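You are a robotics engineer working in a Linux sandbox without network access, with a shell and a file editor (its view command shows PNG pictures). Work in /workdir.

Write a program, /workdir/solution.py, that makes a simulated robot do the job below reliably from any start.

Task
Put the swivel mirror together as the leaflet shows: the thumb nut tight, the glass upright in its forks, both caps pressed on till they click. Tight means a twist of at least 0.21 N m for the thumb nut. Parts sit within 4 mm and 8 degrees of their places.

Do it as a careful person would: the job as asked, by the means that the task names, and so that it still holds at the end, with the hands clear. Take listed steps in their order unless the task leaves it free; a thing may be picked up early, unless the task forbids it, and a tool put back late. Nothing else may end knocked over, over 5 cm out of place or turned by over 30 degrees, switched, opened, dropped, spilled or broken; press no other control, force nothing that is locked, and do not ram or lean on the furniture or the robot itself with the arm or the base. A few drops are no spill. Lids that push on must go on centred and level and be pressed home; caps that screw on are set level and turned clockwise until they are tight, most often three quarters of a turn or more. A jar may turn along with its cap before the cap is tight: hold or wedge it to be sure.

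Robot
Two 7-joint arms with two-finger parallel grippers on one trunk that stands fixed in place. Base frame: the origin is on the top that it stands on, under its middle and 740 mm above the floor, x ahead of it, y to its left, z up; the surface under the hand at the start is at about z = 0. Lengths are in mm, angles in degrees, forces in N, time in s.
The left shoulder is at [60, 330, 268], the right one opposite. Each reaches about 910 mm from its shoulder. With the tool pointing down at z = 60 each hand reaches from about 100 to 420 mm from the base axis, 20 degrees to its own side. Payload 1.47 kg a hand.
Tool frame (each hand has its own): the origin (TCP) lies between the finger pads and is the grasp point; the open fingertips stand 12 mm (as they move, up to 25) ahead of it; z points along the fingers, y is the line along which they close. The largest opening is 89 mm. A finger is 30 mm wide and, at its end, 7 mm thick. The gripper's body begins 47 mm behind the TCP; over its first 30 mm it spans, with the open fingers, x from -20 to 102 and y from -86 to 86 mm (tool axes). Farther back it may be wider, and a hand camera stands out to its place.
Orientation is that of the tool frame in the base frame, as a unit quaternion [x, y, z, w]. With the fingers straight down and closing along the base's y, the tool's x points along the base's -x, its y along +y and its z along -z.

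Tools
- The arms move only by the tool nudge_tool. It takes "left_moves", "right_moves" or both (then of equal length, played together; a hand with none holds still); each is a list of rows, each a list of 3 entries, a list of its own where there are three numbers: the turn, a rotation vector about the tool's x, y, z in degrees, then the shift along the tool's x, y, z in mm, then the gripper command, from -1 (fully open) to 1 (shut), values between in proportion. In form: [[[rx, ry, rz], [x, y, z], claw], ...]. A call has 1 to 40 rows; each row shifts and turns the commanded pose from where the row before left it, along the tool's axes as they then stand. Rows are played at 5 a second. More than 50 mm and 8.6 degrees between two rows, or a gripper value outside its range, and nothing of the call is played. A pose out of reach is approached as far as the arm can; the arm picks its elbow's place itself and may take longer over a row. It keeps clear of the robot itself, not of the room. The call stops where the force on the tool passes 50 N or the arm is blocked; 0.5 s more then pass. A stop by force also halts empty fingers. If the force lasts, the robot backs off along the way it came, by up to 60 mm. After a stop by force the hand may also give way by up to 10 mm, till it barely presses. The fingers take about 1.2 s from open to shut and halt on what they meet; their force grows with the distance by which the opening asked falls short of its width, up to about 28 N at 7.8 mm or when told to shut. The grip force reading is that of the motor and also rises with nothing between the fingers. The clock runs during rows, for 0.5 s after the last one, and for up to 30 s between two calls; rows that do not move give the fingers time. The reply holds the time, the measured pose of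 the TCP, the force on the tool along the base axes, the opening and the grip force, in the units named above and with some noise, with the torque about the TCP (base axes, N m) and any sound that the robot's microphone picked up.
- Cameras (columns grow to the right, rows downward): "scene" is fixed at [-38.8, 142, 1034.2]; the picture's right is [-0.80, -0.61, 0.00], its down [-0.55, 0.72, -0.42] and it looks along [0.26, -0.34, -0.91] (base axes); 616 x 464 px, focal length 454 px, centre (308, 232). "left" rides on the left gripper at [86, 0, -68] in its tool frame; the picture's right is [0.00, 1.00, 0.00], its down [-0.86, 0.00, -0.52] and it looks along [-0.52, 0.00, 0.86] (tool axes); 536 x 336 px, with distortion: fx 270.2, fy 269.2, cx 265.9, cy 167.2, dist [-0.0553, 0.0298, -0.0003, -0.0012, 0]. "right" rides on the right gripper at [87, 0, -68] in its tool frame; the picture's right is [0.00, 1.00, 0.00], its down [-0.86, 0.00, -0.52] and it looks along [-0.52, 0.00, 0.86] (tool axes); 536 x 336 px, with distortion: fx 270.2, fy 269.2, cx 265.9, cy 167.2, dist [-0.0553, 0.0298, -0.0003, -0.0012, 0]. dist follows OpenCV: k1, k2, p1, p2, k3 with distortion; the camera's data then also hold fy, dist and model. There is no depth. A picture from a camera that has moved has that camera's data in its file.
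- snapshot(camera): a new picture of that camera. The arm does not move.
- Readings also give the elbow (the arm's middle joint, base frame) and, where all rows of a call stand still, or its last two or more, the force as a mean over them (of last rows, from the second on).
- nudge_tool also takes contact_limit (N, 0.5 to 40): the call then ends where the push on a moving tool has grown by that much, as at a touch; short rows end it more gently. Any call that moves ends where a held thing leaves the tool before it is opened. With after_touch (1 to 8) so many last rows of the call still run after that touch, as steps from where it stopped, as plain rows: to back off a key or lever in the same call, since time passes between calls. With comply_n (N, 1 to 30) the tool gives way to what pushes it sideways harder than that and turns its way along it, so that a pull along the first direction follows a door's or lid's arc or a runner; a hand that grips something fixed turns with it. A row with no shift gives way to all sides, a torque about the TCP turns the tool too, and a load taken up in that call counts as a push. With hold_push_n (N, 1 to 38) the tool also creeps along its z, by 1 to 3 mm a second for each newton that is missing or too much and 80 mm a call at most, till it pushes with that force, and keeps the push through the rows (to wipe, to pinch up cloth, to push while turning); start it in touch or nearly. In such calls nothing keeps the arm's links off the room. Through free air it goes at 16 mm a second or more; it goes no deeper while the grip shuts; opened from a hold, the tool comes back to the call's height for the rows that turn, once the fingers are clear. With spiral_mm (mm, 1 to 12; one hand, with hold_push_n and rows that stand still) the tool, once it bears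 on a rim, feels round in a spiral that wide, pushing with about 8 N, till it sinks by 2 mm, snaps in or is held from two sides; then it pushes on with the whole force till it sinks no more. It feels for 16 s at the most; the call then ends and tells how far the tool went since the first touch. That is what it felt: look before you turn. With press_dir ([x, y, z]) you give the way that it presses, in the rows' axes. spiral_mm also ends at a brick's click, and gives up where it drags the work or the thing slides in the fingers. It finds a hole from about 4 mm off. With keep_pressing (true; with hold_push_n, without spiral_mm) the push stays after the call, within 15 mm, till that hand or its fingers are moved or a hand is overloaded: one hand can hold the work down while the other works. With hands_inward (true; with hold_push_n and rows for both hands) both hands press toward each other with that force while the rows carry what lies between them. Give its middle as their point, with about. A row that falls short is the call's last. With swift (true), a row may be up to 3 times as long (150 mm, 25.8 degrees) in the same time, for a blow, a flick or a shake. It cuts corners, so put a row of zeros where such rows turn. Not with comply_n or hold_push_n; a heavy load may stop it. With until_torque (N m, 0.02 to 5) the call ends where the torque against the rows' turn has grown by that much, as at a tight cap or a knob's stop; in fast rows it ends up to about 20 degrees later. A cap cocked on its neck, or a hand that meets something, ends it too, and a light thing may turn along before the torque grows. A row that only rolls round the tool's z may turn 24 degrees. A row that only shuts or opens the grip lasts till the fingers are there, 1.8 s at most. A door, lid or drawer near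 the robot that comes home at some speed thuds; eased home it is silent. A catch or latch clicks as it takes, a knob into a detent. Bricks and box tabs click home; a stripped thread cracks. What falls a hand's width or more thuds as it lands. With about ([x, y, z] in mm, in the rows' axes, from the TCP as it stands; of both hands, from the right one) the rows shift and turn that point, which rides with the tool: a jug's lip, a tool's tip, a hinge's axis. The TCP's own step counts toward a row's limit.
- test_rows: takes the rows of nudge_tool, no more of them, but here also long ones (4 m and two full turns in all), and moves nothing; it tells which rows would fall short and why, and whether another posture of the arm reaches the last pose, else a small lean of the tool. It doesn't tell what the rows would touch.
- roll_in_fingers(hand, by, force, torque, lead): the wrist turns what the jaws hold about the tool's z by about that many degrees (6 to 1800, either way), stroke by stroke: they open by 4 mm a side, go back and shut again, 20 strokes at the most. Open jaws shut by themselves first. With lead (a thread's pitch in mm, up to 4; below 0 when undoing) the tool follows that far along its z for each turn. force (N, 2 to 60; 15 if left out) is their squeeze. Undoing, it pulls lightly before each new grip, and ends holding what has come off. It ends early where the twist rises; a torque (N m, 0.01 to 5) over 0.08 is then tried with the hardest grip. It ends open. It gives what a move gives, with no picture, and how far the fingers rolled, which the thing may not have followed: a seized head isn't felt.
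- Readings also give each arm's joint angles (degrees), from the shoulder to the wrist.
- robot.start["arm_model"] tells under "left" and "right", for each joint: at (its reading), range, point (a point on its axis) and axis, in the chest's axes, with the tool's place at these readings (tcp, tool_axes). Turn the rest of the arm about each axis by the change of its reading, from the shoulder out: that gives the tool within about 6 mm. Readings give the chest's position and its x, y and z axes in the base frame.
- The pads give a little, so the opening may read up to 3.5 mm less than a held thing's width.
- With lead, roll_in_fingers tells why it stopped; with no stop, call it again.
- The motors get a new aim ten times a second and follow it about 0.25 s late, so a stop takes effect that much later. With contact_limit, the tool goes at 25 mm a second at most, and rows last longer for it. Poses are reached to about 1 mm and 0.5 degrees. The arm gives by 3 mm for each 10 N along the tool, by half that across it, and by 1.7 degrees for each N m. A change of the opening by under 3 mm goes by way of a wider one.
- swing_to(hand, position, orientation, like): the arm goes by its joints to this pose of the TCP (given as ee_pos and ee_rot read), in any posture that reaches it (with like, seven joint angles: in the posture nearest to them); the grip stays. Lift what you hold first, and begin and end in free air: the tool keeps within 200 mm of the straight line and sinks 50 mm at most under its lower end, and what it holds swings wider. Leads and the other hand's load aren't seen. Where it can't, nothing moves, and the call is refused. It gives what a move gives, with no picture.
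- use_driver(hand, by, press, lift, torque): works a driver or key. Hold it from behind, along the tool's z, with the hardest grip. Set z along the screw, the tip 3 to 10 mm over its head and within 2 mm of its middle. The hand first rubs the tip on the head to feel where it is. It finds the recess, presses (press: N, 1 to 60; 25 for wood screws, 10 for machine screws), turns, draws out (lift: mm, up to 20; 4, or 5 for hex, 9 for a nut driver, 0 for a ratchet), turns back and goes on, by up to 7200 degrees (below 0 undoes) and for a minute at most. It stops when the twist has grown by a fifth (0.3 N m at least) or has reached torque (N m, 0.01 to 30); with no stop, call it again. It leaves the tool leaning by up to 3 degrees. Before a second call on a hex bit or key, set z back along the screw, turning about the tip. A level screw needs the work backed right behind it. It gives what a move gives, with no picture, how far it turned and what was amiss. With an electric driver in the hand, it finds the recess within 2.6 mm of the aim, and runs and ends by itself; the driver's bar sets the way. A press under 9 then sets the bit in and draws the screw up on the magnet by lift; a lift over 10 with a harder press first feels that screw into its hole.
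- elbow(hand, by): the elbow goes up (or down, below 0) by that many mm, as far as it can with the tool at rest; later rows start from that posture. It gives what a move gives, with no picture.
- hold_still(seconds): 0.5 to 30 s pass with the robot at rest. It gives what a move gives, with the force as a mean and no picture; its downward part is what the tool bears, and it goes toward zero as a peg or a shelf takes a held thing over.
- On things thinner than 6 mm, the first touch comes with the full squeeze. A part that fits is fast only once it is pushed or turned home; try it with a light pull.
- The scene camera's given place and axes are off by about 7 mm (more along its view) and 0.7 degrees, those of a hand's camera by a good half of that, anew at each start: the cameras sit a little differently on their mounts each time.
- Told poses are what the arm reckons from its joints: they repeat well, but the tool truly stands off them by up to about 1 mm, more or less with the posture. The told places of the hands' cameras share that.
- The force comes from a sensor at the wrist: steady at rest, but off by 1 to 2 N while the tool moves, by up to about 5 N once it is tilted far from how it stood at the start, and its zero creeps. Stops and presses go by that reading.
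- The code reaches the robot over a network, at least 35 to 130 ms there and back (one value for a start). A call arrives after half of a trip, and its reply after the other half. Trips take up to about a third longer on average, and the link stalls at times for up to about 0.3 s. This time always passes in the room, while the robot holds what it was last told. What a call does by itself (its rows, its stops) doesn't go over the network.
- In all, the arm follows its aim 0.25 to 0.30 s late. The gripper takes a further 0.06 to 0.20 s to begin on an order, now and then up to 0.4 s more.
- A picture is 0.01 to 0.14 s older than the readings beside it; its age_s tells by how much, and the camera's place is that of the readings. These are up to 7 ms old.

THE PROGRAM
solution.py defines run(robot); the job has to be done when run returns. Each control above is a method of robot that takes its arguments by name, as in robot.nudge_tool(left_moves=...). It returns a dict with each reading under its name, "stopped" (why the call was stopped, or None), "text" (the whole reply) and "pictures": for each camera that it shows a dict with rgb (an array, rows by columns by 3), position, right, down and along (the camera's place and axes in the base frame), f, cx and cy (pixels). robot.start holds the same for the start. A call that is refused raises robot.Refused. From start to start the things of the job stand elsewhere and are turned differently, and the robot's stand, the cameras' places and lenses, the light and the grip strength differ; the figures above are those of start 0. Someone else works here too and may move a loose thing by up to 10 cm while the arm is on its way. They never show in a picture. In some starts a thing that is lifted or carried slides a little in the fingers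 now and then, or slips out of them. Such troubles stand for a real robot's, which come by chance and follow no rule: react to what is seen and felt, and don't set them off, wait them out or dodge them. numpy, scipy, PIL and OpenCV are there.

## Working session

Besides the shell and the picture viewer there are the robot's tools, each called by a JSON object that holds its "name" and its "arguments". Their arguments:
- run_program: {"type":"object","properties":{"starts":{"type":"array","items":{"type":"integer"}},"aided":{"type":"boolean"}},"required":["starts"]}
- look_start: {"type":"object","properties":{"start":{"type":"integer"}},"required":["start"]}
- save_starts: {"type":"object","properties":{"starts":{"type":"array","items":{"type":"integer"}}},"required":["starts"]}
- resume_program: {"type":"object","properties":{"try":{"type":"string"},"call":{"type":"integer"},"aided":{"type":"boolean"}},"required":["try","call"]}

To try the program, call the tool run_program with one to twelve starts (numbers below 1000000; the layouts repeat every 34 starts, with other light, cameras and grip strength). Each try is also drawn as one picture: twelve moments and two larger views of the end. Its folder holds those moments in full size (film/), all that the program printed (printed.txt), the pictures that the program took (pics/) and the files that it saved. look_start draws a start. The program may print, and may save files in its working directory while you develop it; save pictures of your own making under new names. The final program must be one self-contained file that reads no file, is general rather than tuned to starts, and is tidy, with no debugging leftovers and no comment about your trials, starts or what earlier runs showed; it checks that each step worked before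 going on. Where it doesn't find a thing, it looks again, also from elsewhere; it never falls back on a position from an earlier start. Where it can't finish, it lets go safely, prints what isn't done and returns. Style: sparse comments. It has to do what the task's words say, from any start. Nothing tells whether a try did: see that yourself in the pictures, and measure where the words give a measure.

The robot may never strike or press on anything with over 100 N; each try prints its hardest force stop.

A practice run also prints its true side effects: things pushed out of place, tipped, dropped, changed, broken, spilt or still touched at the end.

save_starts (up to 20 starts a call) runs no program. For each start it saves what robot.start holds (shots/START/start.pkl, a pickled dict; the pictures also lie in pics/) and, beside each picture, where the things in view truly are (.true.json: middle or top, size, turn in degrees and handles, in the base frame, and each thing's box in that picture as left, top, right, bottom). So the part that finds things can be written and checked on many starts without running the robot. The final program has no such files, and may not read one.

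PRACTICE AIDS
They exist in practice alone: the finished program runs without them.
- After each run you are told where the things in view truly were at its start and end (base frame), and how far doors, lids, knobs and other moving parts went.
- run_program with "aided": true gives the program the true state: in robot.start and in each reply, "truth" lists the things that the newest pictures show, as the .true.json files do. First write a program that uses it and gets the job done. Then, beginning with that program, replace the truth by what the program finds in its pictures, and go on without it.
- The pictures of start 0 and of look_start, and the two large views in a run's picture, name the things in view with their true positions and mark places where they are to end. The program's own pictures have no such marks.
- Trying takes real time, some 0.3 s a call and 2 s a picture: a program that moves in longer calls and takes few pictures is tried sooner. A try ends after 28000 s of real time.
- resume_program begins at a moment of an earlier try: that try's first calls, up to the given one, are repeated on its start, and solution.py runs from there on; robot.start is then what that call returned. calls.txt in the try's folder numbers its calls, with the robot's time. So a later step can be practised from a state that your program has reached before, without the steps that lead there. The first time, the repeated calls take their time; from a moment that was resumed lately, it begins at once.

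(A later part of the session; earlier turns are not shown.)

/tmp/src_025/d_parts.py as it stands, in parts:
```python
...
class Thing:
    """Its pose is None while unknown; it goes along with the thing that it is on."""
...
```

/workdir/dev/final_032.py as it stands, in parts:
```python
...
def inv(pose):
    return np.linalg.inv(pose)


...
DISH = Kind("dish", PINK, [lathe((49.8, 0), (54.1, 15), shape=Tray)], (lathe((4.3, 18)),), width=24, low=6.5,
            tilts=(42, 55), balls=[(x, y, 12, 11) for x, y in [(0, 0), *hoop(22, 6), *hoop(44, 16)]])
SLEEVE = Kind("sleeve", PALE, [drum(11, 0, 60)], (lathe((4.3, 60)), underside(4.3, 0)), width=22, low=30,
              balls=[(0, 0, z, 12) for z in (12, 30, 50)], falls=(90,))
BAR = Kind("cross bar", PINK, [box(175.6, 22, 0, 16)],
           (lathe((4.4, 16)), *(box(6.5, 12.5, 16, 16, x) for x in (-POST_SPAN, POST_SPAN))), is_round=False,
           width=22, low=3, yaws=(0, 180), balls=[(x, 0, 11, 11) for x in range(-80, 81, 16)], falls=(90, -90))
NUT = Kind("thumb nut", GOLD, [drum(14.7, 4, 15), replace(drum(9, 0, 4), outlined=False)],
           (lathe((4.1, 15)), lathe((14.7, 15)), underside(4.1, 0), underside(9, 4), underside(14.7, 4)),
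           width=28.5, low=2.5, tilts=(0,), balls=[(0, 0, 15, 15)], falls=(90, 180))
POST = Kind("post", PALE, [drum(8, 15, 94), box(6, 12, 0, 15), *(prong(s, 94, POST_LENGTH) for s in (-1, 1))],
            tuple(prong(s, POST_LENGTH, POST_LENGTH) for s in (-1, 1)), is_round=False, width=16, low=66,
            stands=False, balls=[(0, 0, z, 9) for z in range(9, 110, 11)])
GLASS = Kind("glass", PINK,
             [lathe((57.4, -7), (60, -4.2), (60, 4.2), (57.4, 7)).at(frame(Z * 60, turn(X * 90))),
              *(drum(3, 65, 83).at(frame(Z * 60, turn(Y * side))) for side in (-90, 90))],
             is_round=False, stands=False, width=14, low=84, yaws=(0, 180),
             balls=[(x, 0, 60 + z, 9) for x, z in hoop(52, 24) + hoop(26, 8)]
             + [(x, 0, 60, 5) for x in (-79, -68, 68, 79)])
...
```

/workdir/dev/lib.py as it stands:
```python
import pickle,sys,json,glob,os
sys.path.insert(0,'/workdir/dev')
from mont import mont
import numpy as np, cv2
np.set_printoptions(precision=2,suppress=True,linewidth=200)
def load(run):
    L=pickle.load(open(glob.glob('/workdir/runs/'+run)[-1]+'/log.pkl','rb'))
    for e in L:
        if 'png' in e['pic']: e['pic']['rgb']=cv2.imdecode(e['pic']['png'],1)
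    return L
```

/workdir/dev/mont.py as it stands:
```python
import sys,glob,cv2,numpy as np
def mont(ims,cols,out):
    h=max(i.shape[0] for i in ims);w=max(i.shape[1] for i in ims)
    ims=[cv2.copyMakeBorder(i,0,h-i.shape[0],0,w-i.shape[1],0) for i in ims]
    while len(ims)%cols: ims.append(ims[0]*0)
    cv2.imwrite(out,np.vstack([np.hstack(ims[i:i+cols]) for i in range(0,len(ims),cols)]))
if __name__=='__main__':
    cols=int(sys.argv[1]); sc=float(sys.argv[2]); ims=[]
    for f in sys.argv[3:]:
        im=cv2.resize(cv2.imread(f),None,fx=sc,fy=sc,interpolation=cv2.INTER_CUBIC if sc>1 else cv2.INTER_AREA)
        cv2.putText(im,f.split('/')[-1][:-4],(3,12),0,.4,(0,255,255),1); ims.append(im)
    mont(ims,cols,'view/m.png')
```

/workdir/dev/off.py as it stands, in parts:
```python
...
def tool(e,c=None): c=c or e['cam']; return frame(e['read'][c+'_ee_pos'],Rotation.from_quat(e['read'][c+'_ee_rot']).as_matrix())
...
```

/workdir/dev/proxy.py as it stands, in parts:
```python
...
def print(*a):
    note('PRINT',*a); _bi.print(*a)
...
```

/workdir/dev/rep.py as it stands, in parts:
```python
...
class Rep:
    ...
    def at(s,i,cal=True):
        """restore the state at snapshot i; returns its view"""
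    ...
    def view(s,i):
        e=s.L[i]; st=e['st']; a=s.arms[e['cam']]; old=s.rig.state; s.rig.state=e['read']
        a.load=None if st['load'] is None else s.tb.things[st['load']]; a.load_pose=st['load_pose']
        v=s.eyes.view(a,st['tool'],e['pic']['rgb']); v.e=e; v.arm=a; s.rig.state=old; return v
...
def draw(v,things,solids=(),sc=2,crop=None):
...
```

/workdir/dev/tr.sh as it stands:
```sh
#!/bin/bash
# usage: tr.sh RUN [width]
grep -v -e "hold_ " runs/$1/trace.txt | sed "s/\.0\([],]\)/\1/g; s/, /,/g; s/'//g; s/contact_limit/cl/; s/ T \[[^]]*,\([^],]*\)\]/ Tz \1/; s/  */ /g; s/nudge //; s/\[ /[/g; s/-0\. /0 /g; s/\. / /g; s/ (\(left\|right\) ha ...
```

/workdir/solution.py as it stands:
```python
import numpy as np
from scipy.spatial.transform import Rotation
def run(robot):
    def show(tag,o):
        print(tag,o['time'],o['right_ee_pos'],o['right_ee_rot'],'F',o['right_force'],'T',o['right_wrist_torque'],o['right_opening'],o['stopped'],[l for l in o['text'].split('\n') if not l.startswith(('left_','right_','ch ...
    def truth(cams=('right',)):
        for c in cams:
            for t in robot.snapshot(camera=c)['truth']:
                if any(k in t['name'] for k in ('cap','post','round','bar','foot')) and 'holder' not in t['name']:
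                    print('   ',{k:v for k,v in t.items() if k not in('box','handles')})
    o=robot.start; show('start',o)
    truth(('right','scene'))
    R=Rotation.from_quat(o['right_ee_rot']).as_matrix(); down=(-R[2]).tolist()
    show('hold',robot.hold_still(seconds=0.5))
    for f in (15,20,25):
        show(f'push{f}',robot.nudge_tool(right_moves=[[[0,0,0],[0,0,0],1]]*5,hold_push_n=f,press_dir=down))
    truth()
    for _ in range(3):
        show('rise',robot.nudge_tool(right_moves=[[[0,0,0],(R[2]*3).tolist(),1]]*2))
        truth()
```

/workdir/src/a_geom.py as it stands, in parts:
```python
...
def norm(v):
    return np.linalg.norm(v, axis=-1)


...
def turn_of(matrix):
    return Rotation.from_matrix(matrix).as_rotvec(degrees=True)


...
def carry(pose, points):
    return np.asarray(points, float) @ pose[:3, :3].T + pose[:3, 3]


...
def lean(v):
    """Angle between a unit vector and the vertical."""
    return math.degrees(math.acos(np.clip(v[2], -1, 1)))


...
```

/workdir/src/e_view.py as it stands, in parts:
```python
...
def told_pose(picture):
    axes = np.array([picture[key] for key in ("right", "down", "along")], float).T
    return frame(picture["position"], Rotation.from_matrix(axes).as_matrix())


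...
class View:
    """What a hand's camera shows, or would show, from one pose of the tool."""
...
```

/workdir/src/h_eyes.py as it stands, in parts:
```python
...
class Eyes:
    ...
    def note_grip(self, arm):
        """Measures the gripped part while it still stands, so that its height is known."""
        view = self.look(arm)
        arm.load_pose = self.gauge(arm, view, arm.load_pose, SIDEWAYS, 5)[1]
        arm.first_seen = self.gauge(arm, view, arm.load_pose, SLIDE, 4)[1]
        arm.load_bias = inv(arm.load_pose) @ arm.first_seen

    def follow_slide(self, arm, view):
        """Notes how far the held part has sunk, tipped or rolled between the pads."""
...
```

{"name": "resume_program", "arguments": {"try": "032_start264", "call": 367, "aided": true}}

```text
start 264: the program ran to its end; ended at 675 s after 13 calls; force stops 0; side effects: model cap is still touched; picture: runs/034_start264/film.png
truly, at the start (base frame, mm): mirror foot middle [242.0, -211.0, 62.0], turned 25.0 degrees; trinket dish middle [285.0, -27.0, 9.0], turned -60.0 degrees; stem sleeve middle [420.0, -167.0, 30.0], turned -135.0 degrees; cross bar middle [131.0, 168.0, 8.0], turned -67.0 degrees; fork post middle [241.0, -348.0, 61.0], turned -77.0 degrees; fork post middle [256.0, -410.0, 61.0], turned -77.0 degrees; round mirror middle [394.0, -379.0, 64.0], turned -106.0 degrees; thumb nut middle [376.0, 130.0, 8.0], turned 92.0 degrees; post cap middle [346.0, -564.0, 11.0], turned 63.0 degrees; post cap middle [192.0, -513.0, 11.0], turned -6.0 degrees; leaflet middle [622.0, -120.0, 133.0], turned -79.0 degrees
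truly, at the end (base frame, mm): mirror foot middle [234.0, -210.0, 62.0], turned 17.0 degrees; trinket dish middle [234.0, -210.0, 27.0], turned -70.0 degrees; stem sleeve middle [234.0, -211.0, 66.0], turned -162.0 degrees; cross bar middle [234.0, -211.0, 104.0], turned -48.0 degrees; fork post middle [184.0, -156.0, 157.0], turned 133.0 degrees; round mirror middle [234.0, -211.0, 195.0], turned 132.0 degrees; thumb nut middle [234.0, -210.0, 119.0], turned -172.0 degrees; post cap middle [183.0, -155.0, 216.0], turned -62.0 degrees; post holder middle [248.0, -379.0, 9.0], turned -78.0 degrees; mirror holder middle [393.0, -379.0, 15.0], turned -106.0 degrees
re': [234.0, -210.0, 62.0], 'size': [124.0, 124.0, 124.0], 'yaw': 17.0, 'tilt': 0, 'foot_top_z': [0.0, 124.0]}
    {'name': 'cross bar', 'centre': [234.0, -211.0, 104.0], 'size': [176.0, 22.0, 16.0], 'yaw': -48.0, 'tilt': 0, 'foot_top_z': [96.0, 112.0]}
    {'name': 'fork post', 'centre': [185.0, -155.0, 154.0], 'size': [16.0, 16.0, 115.0], 'yaw': 133.0, 'tilt': 1, 'foot_top_z': [97.0, 212.0]}
    {'name': 'round mirror', 'centre': [235.0, -210.0, 194.0], 'size': [166.0, 14.0, 120.0], 'yaw': 131.0, 'tilt': 10, 'foot_top_z': [133.0, 254.0]}
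    {'name': 'post cap', 'centre': [185.0, -154.0, 214.0], 'size': [23.0, 23.0, 22.0], 'yaw': -62.0, 'tilt': 3, 'foot_top_z': [202.0, 226.0]}
rise 674.4 [181.2, -151.8, 226.5] [0.399, 0.916, 0.025, -0.047] F [-0.1, 1.9, 5.0] T [0.26, -0.09, -0.01] 22.8 None ["right joints allow a turn about the tool's z of: [240.0, -170.0]"]
    {'name': 'mirror foot', 'centre': [234.0, -210.0, 62.0], 'size': [124.0, 124.0, 124.0], 'yaw': 17.0, 'tilt': 0, 'foot_top_z': [0.0, 124.0]}
    {'name': 'cross bar', 'centre': [234.0, -211.0, 104.0], 'size': [176.0, 22.0, 16.0], 'yaw': -48.0, 'tilt': 0, 'foot_top_z': [96.0, 112.0]}
    {'name': 'fork post', 'centre': [184.0, -155.0, 154.0], 'size': [16.0, 16.0, 115.0], 'yaw': 133.0, 'tilt': 0, 'foot_top_z': [97.0, 212.0]}
    {'name': 'round mirror', 'centre': [234.0, -211.0, 194.0], 'size': [166.0, 14.0, 120.0], 'yaw': 132.0, 'tilt': 10, 'foot_top_z': [134.0, 254.0]}
    {'name': 'post cap', 'centre': [184.0, -155.0, 214.0], 'size': [23.0, 23.0, 22.0], 'yaw': -62.0, 'tilt': 3, 'foot_top_z': [202.0, 226.0]}
rise 675.4 [180.5, -152.3, 228.8] [0.398, 0.916, 0.022, -0.046] F [-0.2, 1.9, -2.8] T [0.25, 0.02, -0.02] 22.8 None ["right joints allow a turn about the tool's z of: [240.0, -170.0]"]
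    {'name': 'mirror foot', 'centre': [234.0, -210.0, 62.0], 'size': [124.0, 124.0, 124.0], 'yaw': 17.0, 'tilt': 0, 'foot_top_z': [0.0, 124.0]}
    {'name': 'cross bar', 'centre': [234.0, -211.0, 104.0], 'size': [176.0, 22.0, 16.0], 'yaw': -48.0, 'tilt': 0, 'foot_top_z': [96.0, 112.0]}
    {'name': 'fork post', 'centre': [184.0, -156.0, 157.0], 'size': [16.0, 16.0, 115.0], 'yaw': 133.0, 'tilt': 0, 'foot_top_z': [99.0, 214.0]}
    {'name': 'round mirror', 'centre': [234.0, -211.0, 195.0], 'size': [166.0, 14.0, 120.0], 'yaw': 132.0, 'tilt': 10, 'foot_top_z': [134.0, 257.0]}
    {'name': 'post cap', 'centre': [183.0, -155.0, 216.0], 'size': [23.0, 23.0, 22.0], 'yaw': -62.0, 'tilt': 2, 'foot_top_z': [205.0, 228.0]}
```

```bash
cd /workdir && cp dev/final_032.py solution.py; grep -v "mirror foot\|cross bar" runs/034_start264/printed.txt | cut -c1-260 | head -40; ls runs/034_start264/pics
```

```text
start 666.4 [181.2, -150.7, 227.0] [0.398, 0.916, 0.024, -0.044] F [-1.1, -0.5, 14.4] T [-0.02, 0.06, -0.01] 22.8 None ["right joints allow a turn about the tool's z of: [240.0, -170.0]"]
    {'name': 'fork post', 'centre': [184.0, -155.0, 154.0], 'size': [16.0, 16.0, 115.0], 'yaw': 133.0, 'tilt': 1, 'foot_top_z': [97.0, 212.0]}
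    {'name': 'fork post', 'centre': [283.0, -265.0, 155.0], 'size': [16.0, 16.0, 115.0], 'yaw': 132.0, 'tilt': 0, 'foot_top_z': [97.0, 212.0]}
    {'name': 'round mirror', 'centre': [234.0, -210.0, 194.0], 'size': [166.0, 14.0, 120.0], 'yaw': 132.0, 'tilt': 10, 'foot_top_z': [133.0, 254.0]}
    {'name': 'post cap', 'centre': [184.0, -154.0, 214.0], 'size': [23.0, 23.0, 22.0], 'yaw': -62.0, 'tilt': 6, 'foot_top_z': [201.0, 226.0]}
    {'name': 'fork post', 'centre': [184.0, -155.0, 154.0], 'size': [16.0, 16.0, 115.0], 'yaw': 133.0, 'tilt': 1, 'foot_top_z': [97.0, 212.0]}
    {'name': 'round mirror', 'centre': [234.0, -210.0, 194.0], 'size': [166.0, 14.0, 120.0], 'yaw': 132.0, 'tilt': 10, 'foot_top_z': [133.0, 254.0]}
    {'name': 'post cap', 'centre': [184.0, -154.0, 214.0], 'size': [23.0, 23.0, 22.0], 'yaw': -62.0, 'tilt': 6, 'foot_top_z': [201.0, 226.0]}
hold 667.6 [181.1, -150.7, 227.0] [0.398, 0.916, 0.024, -0.044] F [-1.2, -0.6, 14.5] T [-0.01, 0.04, -0.01] 22.8 None []
push15 669.2 [181.4, -150.6, 227.0] [0.398, 0.916, 0.024, -0.044] F [-1.2, -0.5, 14.6] T [-0.01, 0.06, -0.01] 22.8 None ["right joints allow a turn about the tool's z of: [240.0, -170.0]"]
push20 670.7 [182.2, -150.0, 226.9] [0.398, 0.916, 0.025, -0.043] F [-2.0, -0.7, 19.8] T [-0.06, 0.07, -0.03] 22.8 None ["right joints allow a turn about the tool's z of: [240.0, -170.0]"]
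push25 672.3 [182.7, -149.9, 226.4] [0.398, 0.916, 0.028, -0.042] F [-2.4, -0.9, 24.5] T [-0.04, 0.07, -0.04] 22.8 None ["right joints allow a turn about the tool's z of: [240.0, -170.0]", 'heard: snap']
    {'name': 'fork post', 'centre': [185.0, -155.0, 154.0], 'size': [16.0, 16.0, 115.0], 'yaw': 133.0, 'tilt': 2, 'foot_top_z': [97.0, 212.0]}
    {'name': 'round mirror', 'centre': [235.0, -210.0, 194.0], 'size': [166.0, 14.0, 120.0], 'yaw': 131.0, 'tilt': 10, 'foot_top_z': [133.0, 254.0]}
    {'name': 'post cap', 'centre': [185.0, -153.0, 214.0], 'size': [23.0, 23.0, 22.0], 'yaw': -62.0, 'tilt': 4, 'foot_top_z': [202.0, 226.0]}
rise 673.3 [182.1, -150.6, 226.6] [0.399, 0.916, 0.026, -0.045] F [-1.1, 0.5, 15.8] T [0.08, -0.03, 0.0] 22.8 None ["right joints allow a turn about the tool's z of: [240.0, -170.0]"]
    {'name': 'fork post', 'centre': [185.0, -155.0, 154.0], 'size': [16.0, 16.0, 115.0], 'yaw': 133.0, 'tilt': 1, 'foot_top_z': [97.0, 212.0]}
    {'name': 'round mirror', 'centre': [235.0, -210.0, 194.0], 'size': [166.0, 14.0, 120.0], 'yaw': 131.0, 'tilt': 10, 'foot_top_z': [133.0, 254.0]}
    {'name': 'post cap', 'centre': [185.0, -154.0, 214.0], 'size': [23.0, 23.0, 22.0], 'yaw': -62.0, 'tilt': 3, 'foot_top_z': [202.0, 226.0]}
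rise 674.4 [181.2, -151.8, 226.5] [0.399, 0.916, 0.025, -0.047] F [-0.1, 1.9, 5.0] T [0.26, -0.09, -0.01] 22.8 None ["right joints allow a turn about the tool's z of: [240.0, -170.0]"]
    {'name': 'fork post', 'centre': [184.0, -155.0, 154.0], 'size': [16.0, 16.0, 115.0], 'yaw': 133.0, 'tilt': 0, 'foot_top_z': [97.0, 212.0]}
    {'name': 'round mirror', 'centre': [234.0, -211.0, 194.0], 'size': [166.0, 14.0, 120.0], 'yaw': 132.0, 'tilt': 10, 'foot_top_z': [134.0, 254.0]}
    {'name': 'post cap', 'centre': [184.0, -155.0, 214.0], 'size': [23.0, 23.0, 22.0], 'yaw': -62.0, 'tilt': 3, 'foot_top_z': [202.0, 226.0]}
rise 675.4 [180.5, -152.3, 228.8] [0.398, 0.916, 0.022, -0.046] F [-0.2, 1.9, -2.8] T [0.25, 0.02, -0.02] 22.8 None ["right joints allow a turn about the tool's z of: [240.0, -170.0]"]
    {'name': 'fork post', 'centre': [184.0, -156.0, 157.0], 'size': [16.0, 16.0, 115.0], 'yaw': 133.0, 'tilt': 0, 'foot_top_z': [99.0, 214.0]}
    {'name': 'round mirror', 'centre': [234.0, -211.0, 195.0], 'size': [166.0, 14.0, 120.0], 'yaw': 132.0, 'tilt': 10, 'foot_top_z': [134.0, 257.0]}
    {'name': 'post cap', 'centre': [183.0, -155.0, 216.0], 'size': [23.0, 23.0, 22.0], 'yaw': -62.0, 'tilt': 2, 'foot_top_z': [205.0, 228.0]}
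412_right.json
412_right.png
413_scene.json
413_scene.png
418_right.json
418_right.png
420_right.json
420_right.png
422_right.json
422_right.png
424_right.json
424_right.png
```

```bash
cd /workdir; cat dev/rep.py | head -60; cat runs/0{23,24,25,27,28,29,31,33}_*/trace.txt | grep "slide cap" | tr -d '[]' | awk '{print $6,$8,$9,$4,$5}' | sort -k3 -n | awk 'NR<=12{print} {a[NR]=$0} END{print "..",NR; for(i=NR-12;i<=NR;i++)print a[i]}'
```

```text
# offline replay helpers
from lib import *
import time
QUIET=[False]
def note(*a):
    if not QUIET[0]: print(*[f'{x:.2f}' if isinstance(x,float) else x for x in a])
def keep(*a): pass
exec(''.join(open(f).read() for f in sorted(glob.glob('/workdir/src/[a-i]_*.py'))))
NAMES={'mirror foot':'foot','trinket dish':'dish','stem sleeve':'sleeve','fork post':'post','round mirror':'glass','post cap':'cap','mirror holder':'glass holder'}
class R:
    class Refused(Exception): pass
class Rep:
    def __init__(s,run):
        s.L=[None]+load(run); r=R(); r.start=pickle.load(open(glob.glob('/workdir/runs/'+run)[-1]+'/start.pkl','rb')); s.j=Job(r); s.tb=s.j.table; s.rig=s.j.rig; s.eyes=s.j.eyes; s.arms={a.name:a for a in s.rig.arms}
    def at(s,i,cal=True):
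        """restore the state at snapshot i; returns its view"""
        e=s.L[i]; st=e['st']; s.rig.state=e['read']; a=s.arms[e['cam']]
        for t,(on,local,lost) in zip(s.tb.things,st['things']): t.on=None if on is None else s.tb.things[on]; t.local=local; t.lost=lost
        for x in s.rig.arms: x.load=None; x.aimed=x.pose
        if cal:
            for x in s.rig.arms:
                k=[f for f in s.L[1:i+1] if f['cam']==x.name][-1:]; k=[f for f in k if f['st']['tcol'] is not None and not np.allclose(f['st']['mount'],f['st']['told'])] or [f for f in s.L[9:] if f['cam']==x.name][:1]
                if k: c=s.eyes.cameras[x]; c.mount=k[0]['st']['mount']; c.table=k[0]['st']['tcol']
        return s.view(i)
    def view(s,i):
        e=s.L[i]; st=e['st']; a=s.arms[e['cam']]; old=s.rig.state; s.rig.state=e['read']
        a.load=None if st['load'] is None else s.tb.things[st['load']]; a.load_pose=st['load_pose']
        v=s.eyes.view(a,st['tool'],e['pic']['rgb']); v.e=e; v.arm=a; s.rig.state=old; return v
    def truth(s,i,name): return [t for t in s.L[i]['truth'] or [] if NAMES.get(t['name'],t['name'])==name]
def draw(v,things,solids=(),sc=2,crop=None):
    im=cv2.resize(v.rgb[:,:,::-1],None,fx=sc,fy=sc,interpolation=cv2.INTER_CUBIC); P=[]
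    so=list(solids)+[s for t in things for s in t.solids]
    for t in things:
        if t.pose is None: continue
        for sh in t.shapes:
            p,n=v.outline(sh,so)
            for u in v.project(p): cv2.circle(im,tuple(((u+.5)*sc-.5).round().astype(int)),1 if sc>2 else 0,(0,255,0),-1); P.append(u)
    if crop and P:
        c=((np.min(P,0)+np.max(P,0))/2*sc).astype(int); c=np.clip(c,crop//2,np.array(im.shape[1::-1])-crop//2); im=im[c[1]-crop//2:c[1]+crop//2,c[0]-crop//2:c[0]+crop//2]
    return im
def dm(c): d=inv(c.told)@c.mount; return np.r_[d[:3,3],turn_of(d[:3,:3])]
-1.21 0.9 -0.36 0.96 1.00
-0.45 8.8 -0.14 0.46 0.55
-0.3 8.15 -0.02 0.27 0.48
-0.01 -0. 0.00 0.92 0.92
-0.01 -0. 0.00 1.03 1.03
-0.01 -0. 0.00 1.08 1.08
-0.01 -0. 0.00 1.08 1.08
-0.02 -0. 0.00 0.97 0.97
-0.02 -0. 0.00 0.99 0.99
-0.02 -0. 0.00 1.02 1.02
-0.02 -0. 0.00 1.03 1.03
-0.02 -0. 0.00 1.05 1.05
.. 172
0.91 -0.94 0.26 0.89 0.94
0.96 -1.34 0.27 0.94 1.00
0.58 -0.69 0.28 0.90 0.92
0.77 -0.83 0.28 0.97 0.97
0.86 -1.06 0.29 0.90 1.00
0.41 -2.91 0.30 0.65 0.97
0.54 -0.56 0.30 0.95 0.96
0.73 -0.93 0.30 0.83 0.87
0.94 -0.9 0.30 0.83 0.88
0.62 -0.77 0.31 0.94 0.99
1.09 -1.14 0.36 0.86 1.00
0.46 -0.44 0.41 0.97 0.99
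0.37 -0.34 0.42 0.87 0.91
```

```bash
cd /workdir && cat dev/lib.py | head -30; cat > dev/t50.py <<'E'
import sys; sys.path.insert(0,'/workdir/dev')
from rep import *
import os
rows=[]
for d in sorted(glob.glob('runs/0[123][0-9]_start*')):
    if not os.path.exists(d+'/log.pkl') or int(d[5:8])<17: continue
    L=pickle.load(open(d+'/log.pkl','rb'))
    for i,e in enumerate(L):
        st=e.get('st')
        if not st or st['load'] not in (11,12) or 'note_grip' not in e['tag'] or not e['truth']: continue
        # the following two snapshots
        if i+2>=len(L): continue
        a,b=L[i+1],L[i+2]
        if b['st']['load']!=st['load']: continue
        def true_in_tool(e,lp):
            T=e['st']['tool']; c=carry(T@lp,(0,0,11)); ts=[t for t in e['truth'] if t['name']=='post cap']
            if not ts: return None
            t=min(ts,key=lambda t:norm(np.array(t['centre'])-c)); return carry(inv(T),t['centre']),t['tilt'],lean(-T[:3,2]),lean((T@lp)[:3,2])
        g=true_in_tool(e,st['load_pose']); h=true_in_tool(a,b['st']['load_pose'])
        if g is None or h is None: continue
        est=carry(b['st']['load_pose'],(0,0,11))-carry(st['load_pose'],(0,0,11)); rot=turn_of(b['st']['load_pose'][:3,:3]@st['load_pose'][:3,:3].T)[1]
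        rows.append((d[5:],i+2,(h[0]-g[0]).round(1),est.round(1),round(rot,1),'true tilt',g[1],h[1],'tool',round(g[2],1),round(h[2],1),'est',round(h[3],1)))
print(len(rows))
for r in rows:
    if np.abs(r[2]).max()>2 or np.abs(r[3]).max()>2 or abs(r[4])>1 or r[7]>1: print(*r)
E
OMP_NUM_THREADS=1 python3 dev/t50.py
```

```text
import pickle,sys,json,glob,os
sys.path.insert(0,'/workdir/dev')
from mont import mont
import numpy as np, cv2
np.set_printoptions(precision=2,suppress=True,linewidth=200)
def load(run):
    L=pickle.load(open(glob.glob('/workdir/runs/'+run)[-1]+'/log.pkl','rb'))
    for e in L:
        if 'png' in e['pic']: e['pic']['rgb']=cv2.imdecode(e['pic']['png'],1)
    return L
176
019_start126 52 [ 0.1  0.1 -2. ] [ 0.8  0.  -2.8] 0.3 true tilt 0 0 tool 0.0 0.5 est 0.2
019_start133 60 [ 1.1 -1.6 -3. ] [-0.2  0.  -2.9] 0.3 true tilt 0 0 tool 0.1 0.3 est 0.1
023_start135 66 [ 0.5 -0.4 -2.7] [ 0.5 -0.  -3.2] 0.1 true tilt 0 0 tool 0.1 0.1 est 0.2
025_start159 65 [ 0.3  0.4 -1.8] [ 0.5 -0.  -2.1] 0.1 true tilt 0 0 tool 0.1 0.1 est 0.1
025_start160 64 [ 1.1 -0.3 -2.7] [ 0.9 -0.  -2.9] 0.3 true tilt 0 0 tool 0.4 0.3 est 0.4
025_start160 70 [-0.  -0.  -1.8] [ 0.6  0.  -2.9] 0.2 true tilt 0 0 tool 0.1 0.3 est 0.4
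025_start166 68 [ 1.2 -0.3 -7.2] [-0.4  0.   8.1] -0.0 true tilt 0 1 tool 0.3 0.1 est 0.1
027_start193 58 [-0.6  0.5 -9.9] [-0.8 -0.   8.8] -0.1 true tilt 0 4 tool 0.2 0.2 est 0.4
027_start201 84 [0.1 0.4 3.7] [-0.4 -0.   3.5] 0.1 true tilt 0 2 tool 0.2 0.2 est 0.2
028_start212 65 [ 0.1 -0.3 -1.9] [ 0.4  0.  -2.5] 0.2 true tilt 0 0 tool 0.3 0.2 est 0.2
029_start217 61 [-0.4 -1.6  0.8] [-2.2  0.   2.5] 0.1 true tilt 0 0 tool 15.0 15.0 est 0.2
029_start219 66 [-0.4 -0.2 -3.5] [-0.2 -0.  -3.6] 0.2 true tilt 0 0 tool 0.2 0.1 est 0.3
```

```bash
cd /workdir && cat > dev/t51.py <<'E'
import sys; sys.path.insert(0,'/workdir/dev')
from rep import *
r=Rep('033_start264')
i=[k for k,e in enumerate(r.L) if e and 'note_grip' in e['tag']][-1]
v=r.at(i); arm=v.arm; eyes=r.eyes; cam=eyes.cameras[arm]
def pic(n):
    j=json.load(open(f'runs/032_start264/pics/{n}_right.json')); rgb=cv2.imread(f'runs/032_start264/pics/{n}_right.png')[:,:,::-1].copy()
    return eyes.view(arm,told_pose(j)@inv(cam.told),rgb)
ims=[]
def dr(v,pose): ims.append(draw(View(v.camera,v.tool,v.opening,v.rgb),[Thing(CAP,local=v.tool@pose)],sc=5)[900:1500,1050:1550])
eyes.look=lambda a: pic(389)
eyes.note_grip(arm); print(arm.load_pose[:3,3],arm.load_bias[:3,3]); dr(pic(389),arm.first_seen)
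eyes.follow_slide(arm,pic(395)); dr(pic(395),arm.load_pose@arm.load_bias)
for run,k in (('025_start166',68),('027_start193',58)):
    r=Rep(run); v=r.at(k-1); arm=v.arm; eyes=r.eyes; eyes.look=lambda a:v
    eyes.note_grip(arm); dr(v,arm.first_seen); lp=arm.load_pose; w=r.view(k); arm.load_pose=lp
    eyes.follow_slide(arm,w); dr(w,arm.load_pose@arm.load_bias)
cv2.imwrite('view/m.png',np.vstack([np.hstack(ims[0::2]),np.hstack(ims[1::2])]))
E
OMP_NUM_THREADS=1 python3 dev/t51.py; for r in 025_start166 027_start193; do dev/tr.sh $r 170 | grep -A26 "slide cap q 0.[24]" | cut -c1-150; done
```

```text
[-7.27 -0.   28.62] [ 0.37 -0.22  0.59]
  slide cap q 0.49 0.78 [ 1.81  0.   -6.51] -8.24
  slide cap q 0.27 0.48 [-0.3   0.01  8.15] -0.02
  slide cap q 0.46 0.55 [-0.45 -0.02  8.8 ] -0.14
 slide cap q 0.27 0.48 [-0.3 0.01 8.15] -0.02
 seat seen 1.00
#399 717/1157 swing r travel/follow/swing dq 5 q [36,6,5,96,0,78,-41] [447.6,6.2,309.4] F [-0.3,0.6,0] Tz 0 op 22.20 
#401 SNAP 69 right deliver/measure_seat/peer/look
 track foot 0.85 0.85 0.85 at [513.09 -28.56 -0.17] 0.97 moved [0.78 0.39 0.48] 0.12 bare 0.00
#402 721/1167 swing r travel/follow/swing dq 2 q [32,7,9,102,-1,71,-110] [447.7,5.7,268.9] F [-0.1,0.7,-0.2] Tz 0 op 22.20 
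 fit post q 0.78 at [447.27 4.94 96.83] 153.48 moved [-0.07 -0.46 0 ] [-0.43 -0.02 0.8 ]
 fit post q 0.74 at [447.38 4.78 96.83] 153.48 moved [0.11 -0.16 0 ] [0 0 0.]
 goal [447.34 5.57 202.83]
#403 723/1169 r peck/ease/line {cl: 6} [446.9,6.1,262.9] F [-0.3,0.5,0] Tz 0.01 op 22.20 
#404 724/1171 r peck/ease/line {cl: 6} [447,5.9,256.5] F [-0.3,0.5,-0.3] Tz 0.02 op 22.20 
#405 724/1172 r peck/ease/line {cl: 6} [446,6,253.3] F [-0.3,0.7,0.1] Tz 0.01 op 22.20 
#406 725/1173 r peck/ease/line {cl: 6} [447.3,6.2,250.4] F [-0.6,0.9,0] Tz 0.01 op 22.20 
#407 728/1178 r lower/rise/line {cl: 3} [447.6,6.2,234.9] F [-0.4,0.7,-0.1] Tz 0.01 op 22.20 
#408 730/1180 r lower/rise/line {cl: 3} [447.7,6,230.3] F [-0.2,0.6,0.4] Tz 0.01 op 22.20 
 lowered [0.98 0.16 -7.9 ]
#409 731/1185 r press_on/push/stay {hold_push_n: 5,press_dir: ..} [447.9,5.6,221.3] F [0.1,0.1,3.2] Tz 0 op 22.20 heard: snap
#410 733/1187 r back_out/open_to/stay [447.1,5.4,219.3] F [-0.2,0.8,-0.1] Tz 0.01 op 35.50 
#411 734/1189 r back_out/rise/line [447.4,5.5,268.9] F [-0.5,0.5,-0.4] Tz 0 op 35.50 
#413 SNAP 70 right fit/deliver/confirm/look
 track foot 0.92 0.92 0.92 at [513.03 -28.81 -0.33] 0.92 moved [-0.06 -0.25 -0.15] -0.05 bare 0.00
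 fit cap q 0.98 at [446.93 5.44 203.05] 152.63 moved [-0.38 0.23 0.38] [-0.01 -0.07 0 ]
DONE fit the cap
 make way right 44 [-15 -34 0 107 0 107 -0.] 299.17 True 399.03
#414 738/1193 swing r make_way/follow/swing dq 0 q [32,6,10,94,-1,79,-112] [447.4,5.7,318.8] F [-0.3,0.7,-0.5] Tz 0 op 35.50 
#415 740/1196 swing r make_way/follow/swing dq 1 q [-14,-34,0,106,0,107,0] [311.4,-397.3,470.2] F [-0.4,0.5,-0.2] Tz 0 op 35.50 
#416 743/1199 swing l travel/follow/swing dq 1 q [37,20,1,79,0,81,12] [513,-28.7,299] F [-0.3,-0.7,-0.3] Tz 0.01 op 34.70 
 slide cap q 0.46 0.55 [-0.45 -0.02 8.8 ] -0.14
 seat seen 1.00
#323 571/960 swing r travel/follow/swing dq 4 q [29,3,4,100,0,77,-54] [476.2,-58.6,308.9] F [0.1,0,-0.4] Tz -0.02 op 22.20 
#325 SNAP 59 right deliver/measure_seat/peer/look
 track foot 0.84 0.84 0.84 at [405.61 -80.03 -0.82] -2.89 moved [-0.18 -0.05 -0.33] -0.04 bare 0.00
#326 576/970 swing r travel/follow/swing dq 2 q [30,4,3,105,0,71,17] [476,-58.7,268.1] F [0.3,0,-0.2] Tz 0 op 22.20 
 fit post q 0.77 at [476.03 -58.96 96.19] 16.83 moved [-0.4 -0.39 0 ] [-0.27 0.19 -0.03]
 fit post q 0.80 at [476.25 -58.95 96.19] 16.83 moved [0.22 0.01 0 ] [0 0 0.]
 goal [476.61 -58.45 202.18]
#327 577/971 r peck/ease/line {cl: 6} [476.4,-58.8,261.9] F [0.2,0.3,-0.3] Tz 0 op 22.20 
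#328 578/973 r peck/ease/line {cl: 6} [477,-57.8,257.3] F [0.1,0,-0.3] Tz -0.01 op 22.20 
#329 578/974 r peck/ease/line {cl: 6} [476.9,-58.9,252.7] F [0.2,0.2,-0.2] Tz 0 op 22.20 
#330 580/976 r peck/ease/line {cl: 6} [476.7,-58.1,249.6] F [-0.1,0,-0.3] Tz 0 op 22.20 
#331 583/981 r lower/rise/line {cl: 3} [476.8,-57.9,235.3] F [0.3,0.1,-0.2] Tz 0.01 op 22.20 
#332 584/983 r lower/rise/line {cl: 3} [476.7,-58.1,230.2] F [0,0.1,-0.1] Tz 0 op 22.20 
 lowered [-0.11 0.36 -7.76]
#333 586/987 r press_on/push/stay {hold_push_n: 5,press_dir: ..} [476.4,-58,220] F [-0.8,-0.6,1.6] Tz 0.01 op 22.20 heard: snap
#334 587/989 r back_out/open_to/stay [476.7,-58,218.9] F [0.1,0.1,-0.1] Tz 0 op 35.50 
#335 589/990 r back_out/rise/line [476.3,-58.2,268.3] F [0.3,0.3,-0.4] Tz 0 op 35.50 
#337 SNAP 60 right fit/deliver/confirm/look
 track foot 0.87 0.86 0.87 at [405.73 -79.84 -0.24] -2.93 moved [0.12 0.19 0.58] -0.05 bare 0.00
 fit cap q 0.89 at [477.01 -58.17 202.79] 16.81 moved [0.44 0.27 0.02] [-0.04 -0.05 0 ]
DONE fit the cap
PLAN cap right 4.59 tilt 0.00 seat [334.89 -101.23 202.76] lean 0.00 0.00
#338 592/994 r reach_for/open_to/stay [476.3,-58.2,268.1] F [0.3,0.2,-0.2] Tz 0 op 42.50 
#339 593/995 swing r travel/follow/swing dq 0 q [30,3,4,98,0,78,16] [476.3,-58.2,317.8] F [0.2,0.1,-0.2] Tz 0 op 42.50 
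#340 594/996 swing r travel/follow/swing dq 2 q [4,8,-2,133,1,39,-1] [504.9,-310.5,86.7] F [0.3,0.2,-0.2] Tz 0 op 42.50 
```

View /workdir/view/m.png

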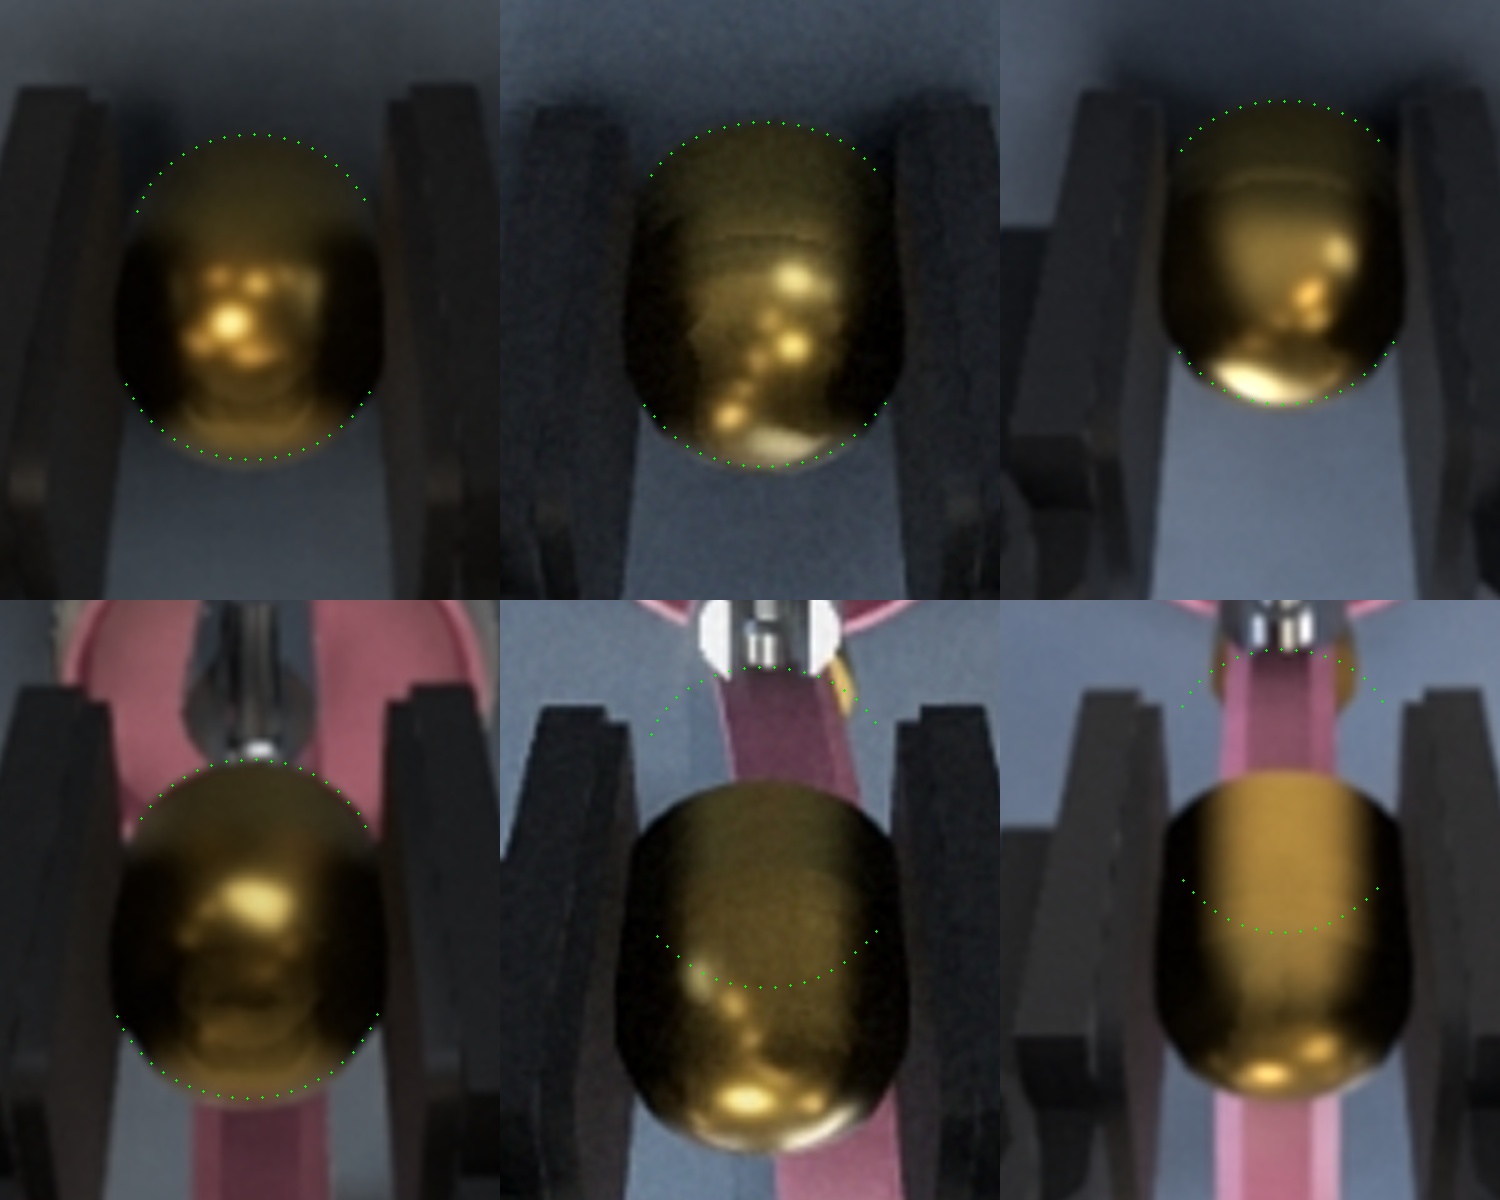

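```bash
cd /workdir && cat > solution.py <<'E'
import numpy as np
from scipy.spatial.transform import Rotation
def run(robot):
    S=[robot.start]
    def show(tag,o):
        S[0]=o
        print(tag,o['time'],o['right_ee_pos'],'F',o['right_force'],o['right_opening'],o['stopped'] and 'STOP',[l for l in o['text'].split('\n') if 'heard' in l])
    def truth():
        print('   ',[(t['name'],t['centre'],t['tilt']) for t in robot.snapshot(camera='right')['truth'] if any(k in t['name'] for k in ('cap','fork','round'))])
    def R(): return Rotation.from_quat(S[0]['right_ee_rot']).as_matrix()
    def mv(d,n,claw,rot=np.zeros(3),**k): return robot.nudge_tool(right_moves=[[(rot@R()/n).tolist(),(np.array(d)@R()/n).tolist(),claw]]*n,**k)
    show('open',mv([0,0,0],1,0.2))
    show('rise',mv([0,0,45],5,0.2)); truth()
    show('shut',mv([0,0,0],1,1))
    show('level',mv(np.array([184,-154.5,260])-S[0]['right_ee_pos'],3,1,np.degrees(np.cross(R()[:,2],[0,0,-1]))))
    show('low',mv([0,0,-18],15,1,contact_limit=3))
    for f in (5,8,11,15):
        show(f'push{f}',mv([0,0,0],5,1,hold_push_n=f))
    show('rise',mv([0,0,30],5,1)); truth()
E
```

```text
(no output)
```

{"name": "resume_program", "arguments": {"try": "032_start264", "call": 367, "aided": true}}

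```text
start 264: the program ran to its end; ended at 684 s after 12 calls; force stops 0; side effects: none; picture: runs/035_start264/film.png
truly, at the start (base frame, mm): mirror foot middle [242.0, -211.0, 62.0], turned 25.0 degrees; trinket dish middle [285.0, -27.0, 9.0], turned -60.0 degrees; stem sleeve middle [420.0, -167.0, 30.0], turned -135.0 degrees; cross bar middle [131.0, 168.0, 8.0], turned -67.0 degrees; fork post middle [241.0, -348.0, 61.0], turned -77.0 degrees; fork post middle [256.0, -410.0, 61.0], turned -77.0 degrees; round mirror middle [394.0, -379.0, 64.0], turned -106.0 degrees; thumb nut middle [376.0, 130.0, 8.0], turned 92.0 degrees; post cap middle [346.0, -564.0, 11.0], turned 63.0 degrees; post cap middle [192.0, -513.0, 11.0], turned -6.0 degrees; leaflet middle [622.0, -120.0, 133.0], turned -79.0 degrees
truly, at the end (base frame, mm): mirror foot middle [234.0, -210.0, 62.0], turned 17.0 degrees; trinket dish middle [234.0, -210.0, 27.0], turned -70.0 degrees; stem sleeve middle [234.0, -210.0, 66.0], turned -162.0 degrees; cross bar middle [234.0, -211.0, 104.0], turned -48.0 degrees; fork post middle [184.0, -156.0, 154.0], turned 133.0 degrees; round mirror middle [234.0, -211.0, 194.0], turned 132.0 degrees; thumb nut middle [234.0, -210.0, 119.0], turned -173.0 degrees; post cap middle [283.0, -266.0, 214.0], turned 57.0 degrees; post cap middle [184.0, -155.0, 214.0], turned -63.0 degrees; post holder middle [248.0, -379.0, 9.0], turned -78.0 degrees
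open 668.4 [181.0, -151.1, 227.6] F [-0.4, 0.1, 0.1] 35.5 None []
rise 670.0 [180.9, -152.0, 263.7] F [-0.2, -0.1, -0.1] 35.5 None []
    [('fork post', [184.0, -156.0, 154.0], 0), ('fork post', [283.0, -266.0, 154.0], 0), ('round mirror', [234.0, -211.0, 194.0], 10), ('post cap', [184.0, -155.0, 214.0], 0)]
shut 671.6 [181.0, -152.0, 263.7] F [-0.2, 0.0, -0.2] 0.0 None []
level 672.8 [184.4, -154.1, 260.1] F [0.0, 0.2, 0.2] 0.0 None []
low 675.8 [184.1, -154.0, 249.5] F [-0.4, 0.1, 0.4] 0.0 STOP ['heard: snap']
push5 677.4 [183.9, -154.0, 249.3] F [-0.1, -0.2, 5.2] 0.0 None []
push8 678.9 [185.0, -153.4, 249.5] F [-1.0, -0.4, 9.3] 0.0 None []
push11 680.5 [185.0, -152.9, 249.4] F [-0.9, -0.5, 10.9] 0.0 None []
push15 682.1 [185.5, -152.7, 249.3] F [-0.8, -0.6, 15.9] 0.0 None []
rise 683.6 [184.0, -154.2, 271.0] F [-0.5, 0.2, -0.3] 0.0 None []
    [('fork post', [184.0, -156.0, 154.0], 0), ('round mirror', [234.0, -211.0, 194.0], 10), ('post cap', [283.0, -266.0, 214.0], 0), ('post cap', [184.0, -155.0, 214.0], 0)]
```

```bash
cd /workdir && cp dev/final_032.py solution.py; cat runs/0[23]*_*/trace.txt | grep -o "heard:.*" | sort | uniq -c | sort -rn | head; for f in runs/0{25,27,28,29,31}_*/trace.txt; do grep -c "heard:.*snap" $f; done | sort | uniq -c; cat > dev/t52.py <<'E'
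import sys; sys.path.insert(0,'/workdir/dev')
from rep import *
import os
K={4:(DISH,'trinket dish'),5:(SLEEVE,'stem sleeve'),6:(BAR,'cross bar'),7:(NUT,'thumb nut'),8:(POST,'fork post'),9:(POST,'fork post'),10:(GLASS,'round mirror')}
rows=[]
for d in sorted(glob.glob('runs/0[23][0-9]_start*')):
    if not os.path.exists(d+'/log.pkl') or int(d[5:8])<23: continue
    L=pickle.load(open(d+'/log.pkl','rb'))
    for i,e in enumerate(L):
        st=e.get('st')
        if not st or st['load'] not in K or 'note_grip' not in e['tag'] or not e['truth'] or i+1>=len(L): continue
        a=L[i+1]; kind,name=K[st['load']]
        if a['st']['load']!=st['load']: continue
        def true_in_tool(e,lp):
            T=e['st']['tool']; c=carry(T@lp,(0,0,kind.height/2)); ts=[t for t in e['truth'] if t['name']==name]
            if not ts: return None
            t=min(ts,key=lambda t:norm(np.array(t['centre'])-c)); return carry(inv(T@lp),t['centre']),t['tilt']
        g=true_in_tool(e,st['load_pose']); h=true_in_tool(a,st['load_pose'])
        if g is None or h is None: continue
        rows.append((name,d[5:],i+2,(h[0]-g[0]).round(1),g[1],h[1]))
print(len(rows))
for r in sorted(rows,key=lambda r:r[0]):
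    if np.abs(r[3]).max()>2.5 or r[5]>2: print(*r)
E
OMP_NUM_THREADS=1 python3 dev/t52.py
```

```text
    159 heard: snap
     10 heard: thud
      2 heard: snap stops so far: 1
      1 heard: thud, thud, thud
      2 0
      1 1
     57 2
608
cross bar 025_start160 34 [-0.6  0.1  0.1] 180 180
cross bar 027_start201 42 [-0.7  0.2 -0.2] 180 180
cross bar 029_start218 23 [-0.1 -0.7 -3.1] 0 0
cross bar 029_start223 29 [ 0.6  0.  -2.6] 0 0
fork post 027_start191 42 [ -0.6   0.1 -16.2] 0 0
fork post 027_start197 50 [-0.5 -0.3 -4. ] 0 0
fork post 028_start204 52 [ -0.1  -0.1 -22. ] 0 1
fork post 028_start207 42 [ 1.6 -1.1 -0.5] 0 5
fork post 031_start224 46 [ -0.5   0.2 -24.3] 0 0
fork post 031_start228 42 [ -0.1   0.8 -20.7] 0 0
fork post 033_start264 43 [  1.3   0.3 -19. ] 0 2
round mirror 023_start135 54 [-0.  -0.6 -5.2] 1 1
round mirror 023_start146 72 [ 0.2  0.2 -7.2] 1 1
round mirror 027_start201 66 [ 0.2 -0.1 -9.4] 1 1
round mirror 028_start212 59 [ 0.3 -0.2 -5.3] 1 1
round mirror 031_start224 52 [  1.2   0.9 -25. ] 1 4
round mirror 031_start230 48 [ 1.2  0.  -2.7] 1 1
stem sleeve 027_start193 18 [-0.4  0.4 -7.8] 0 1
thumb nut 023_start146 45 [0.3 0.2 0.5] 90 35
thumb nut 031_start224 28 [ 0.  -0.  -1.1] 0 3
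trinket dish 025_start171 12 [ 1.9 -0.5 -2.4] 0 3
trinket dish 029_start223 12 [ 0.  -0.9 -0.5] 0 4
trinket dish 031_start225 12 [ 3.1 -0.9 -7.3] 0 10
```

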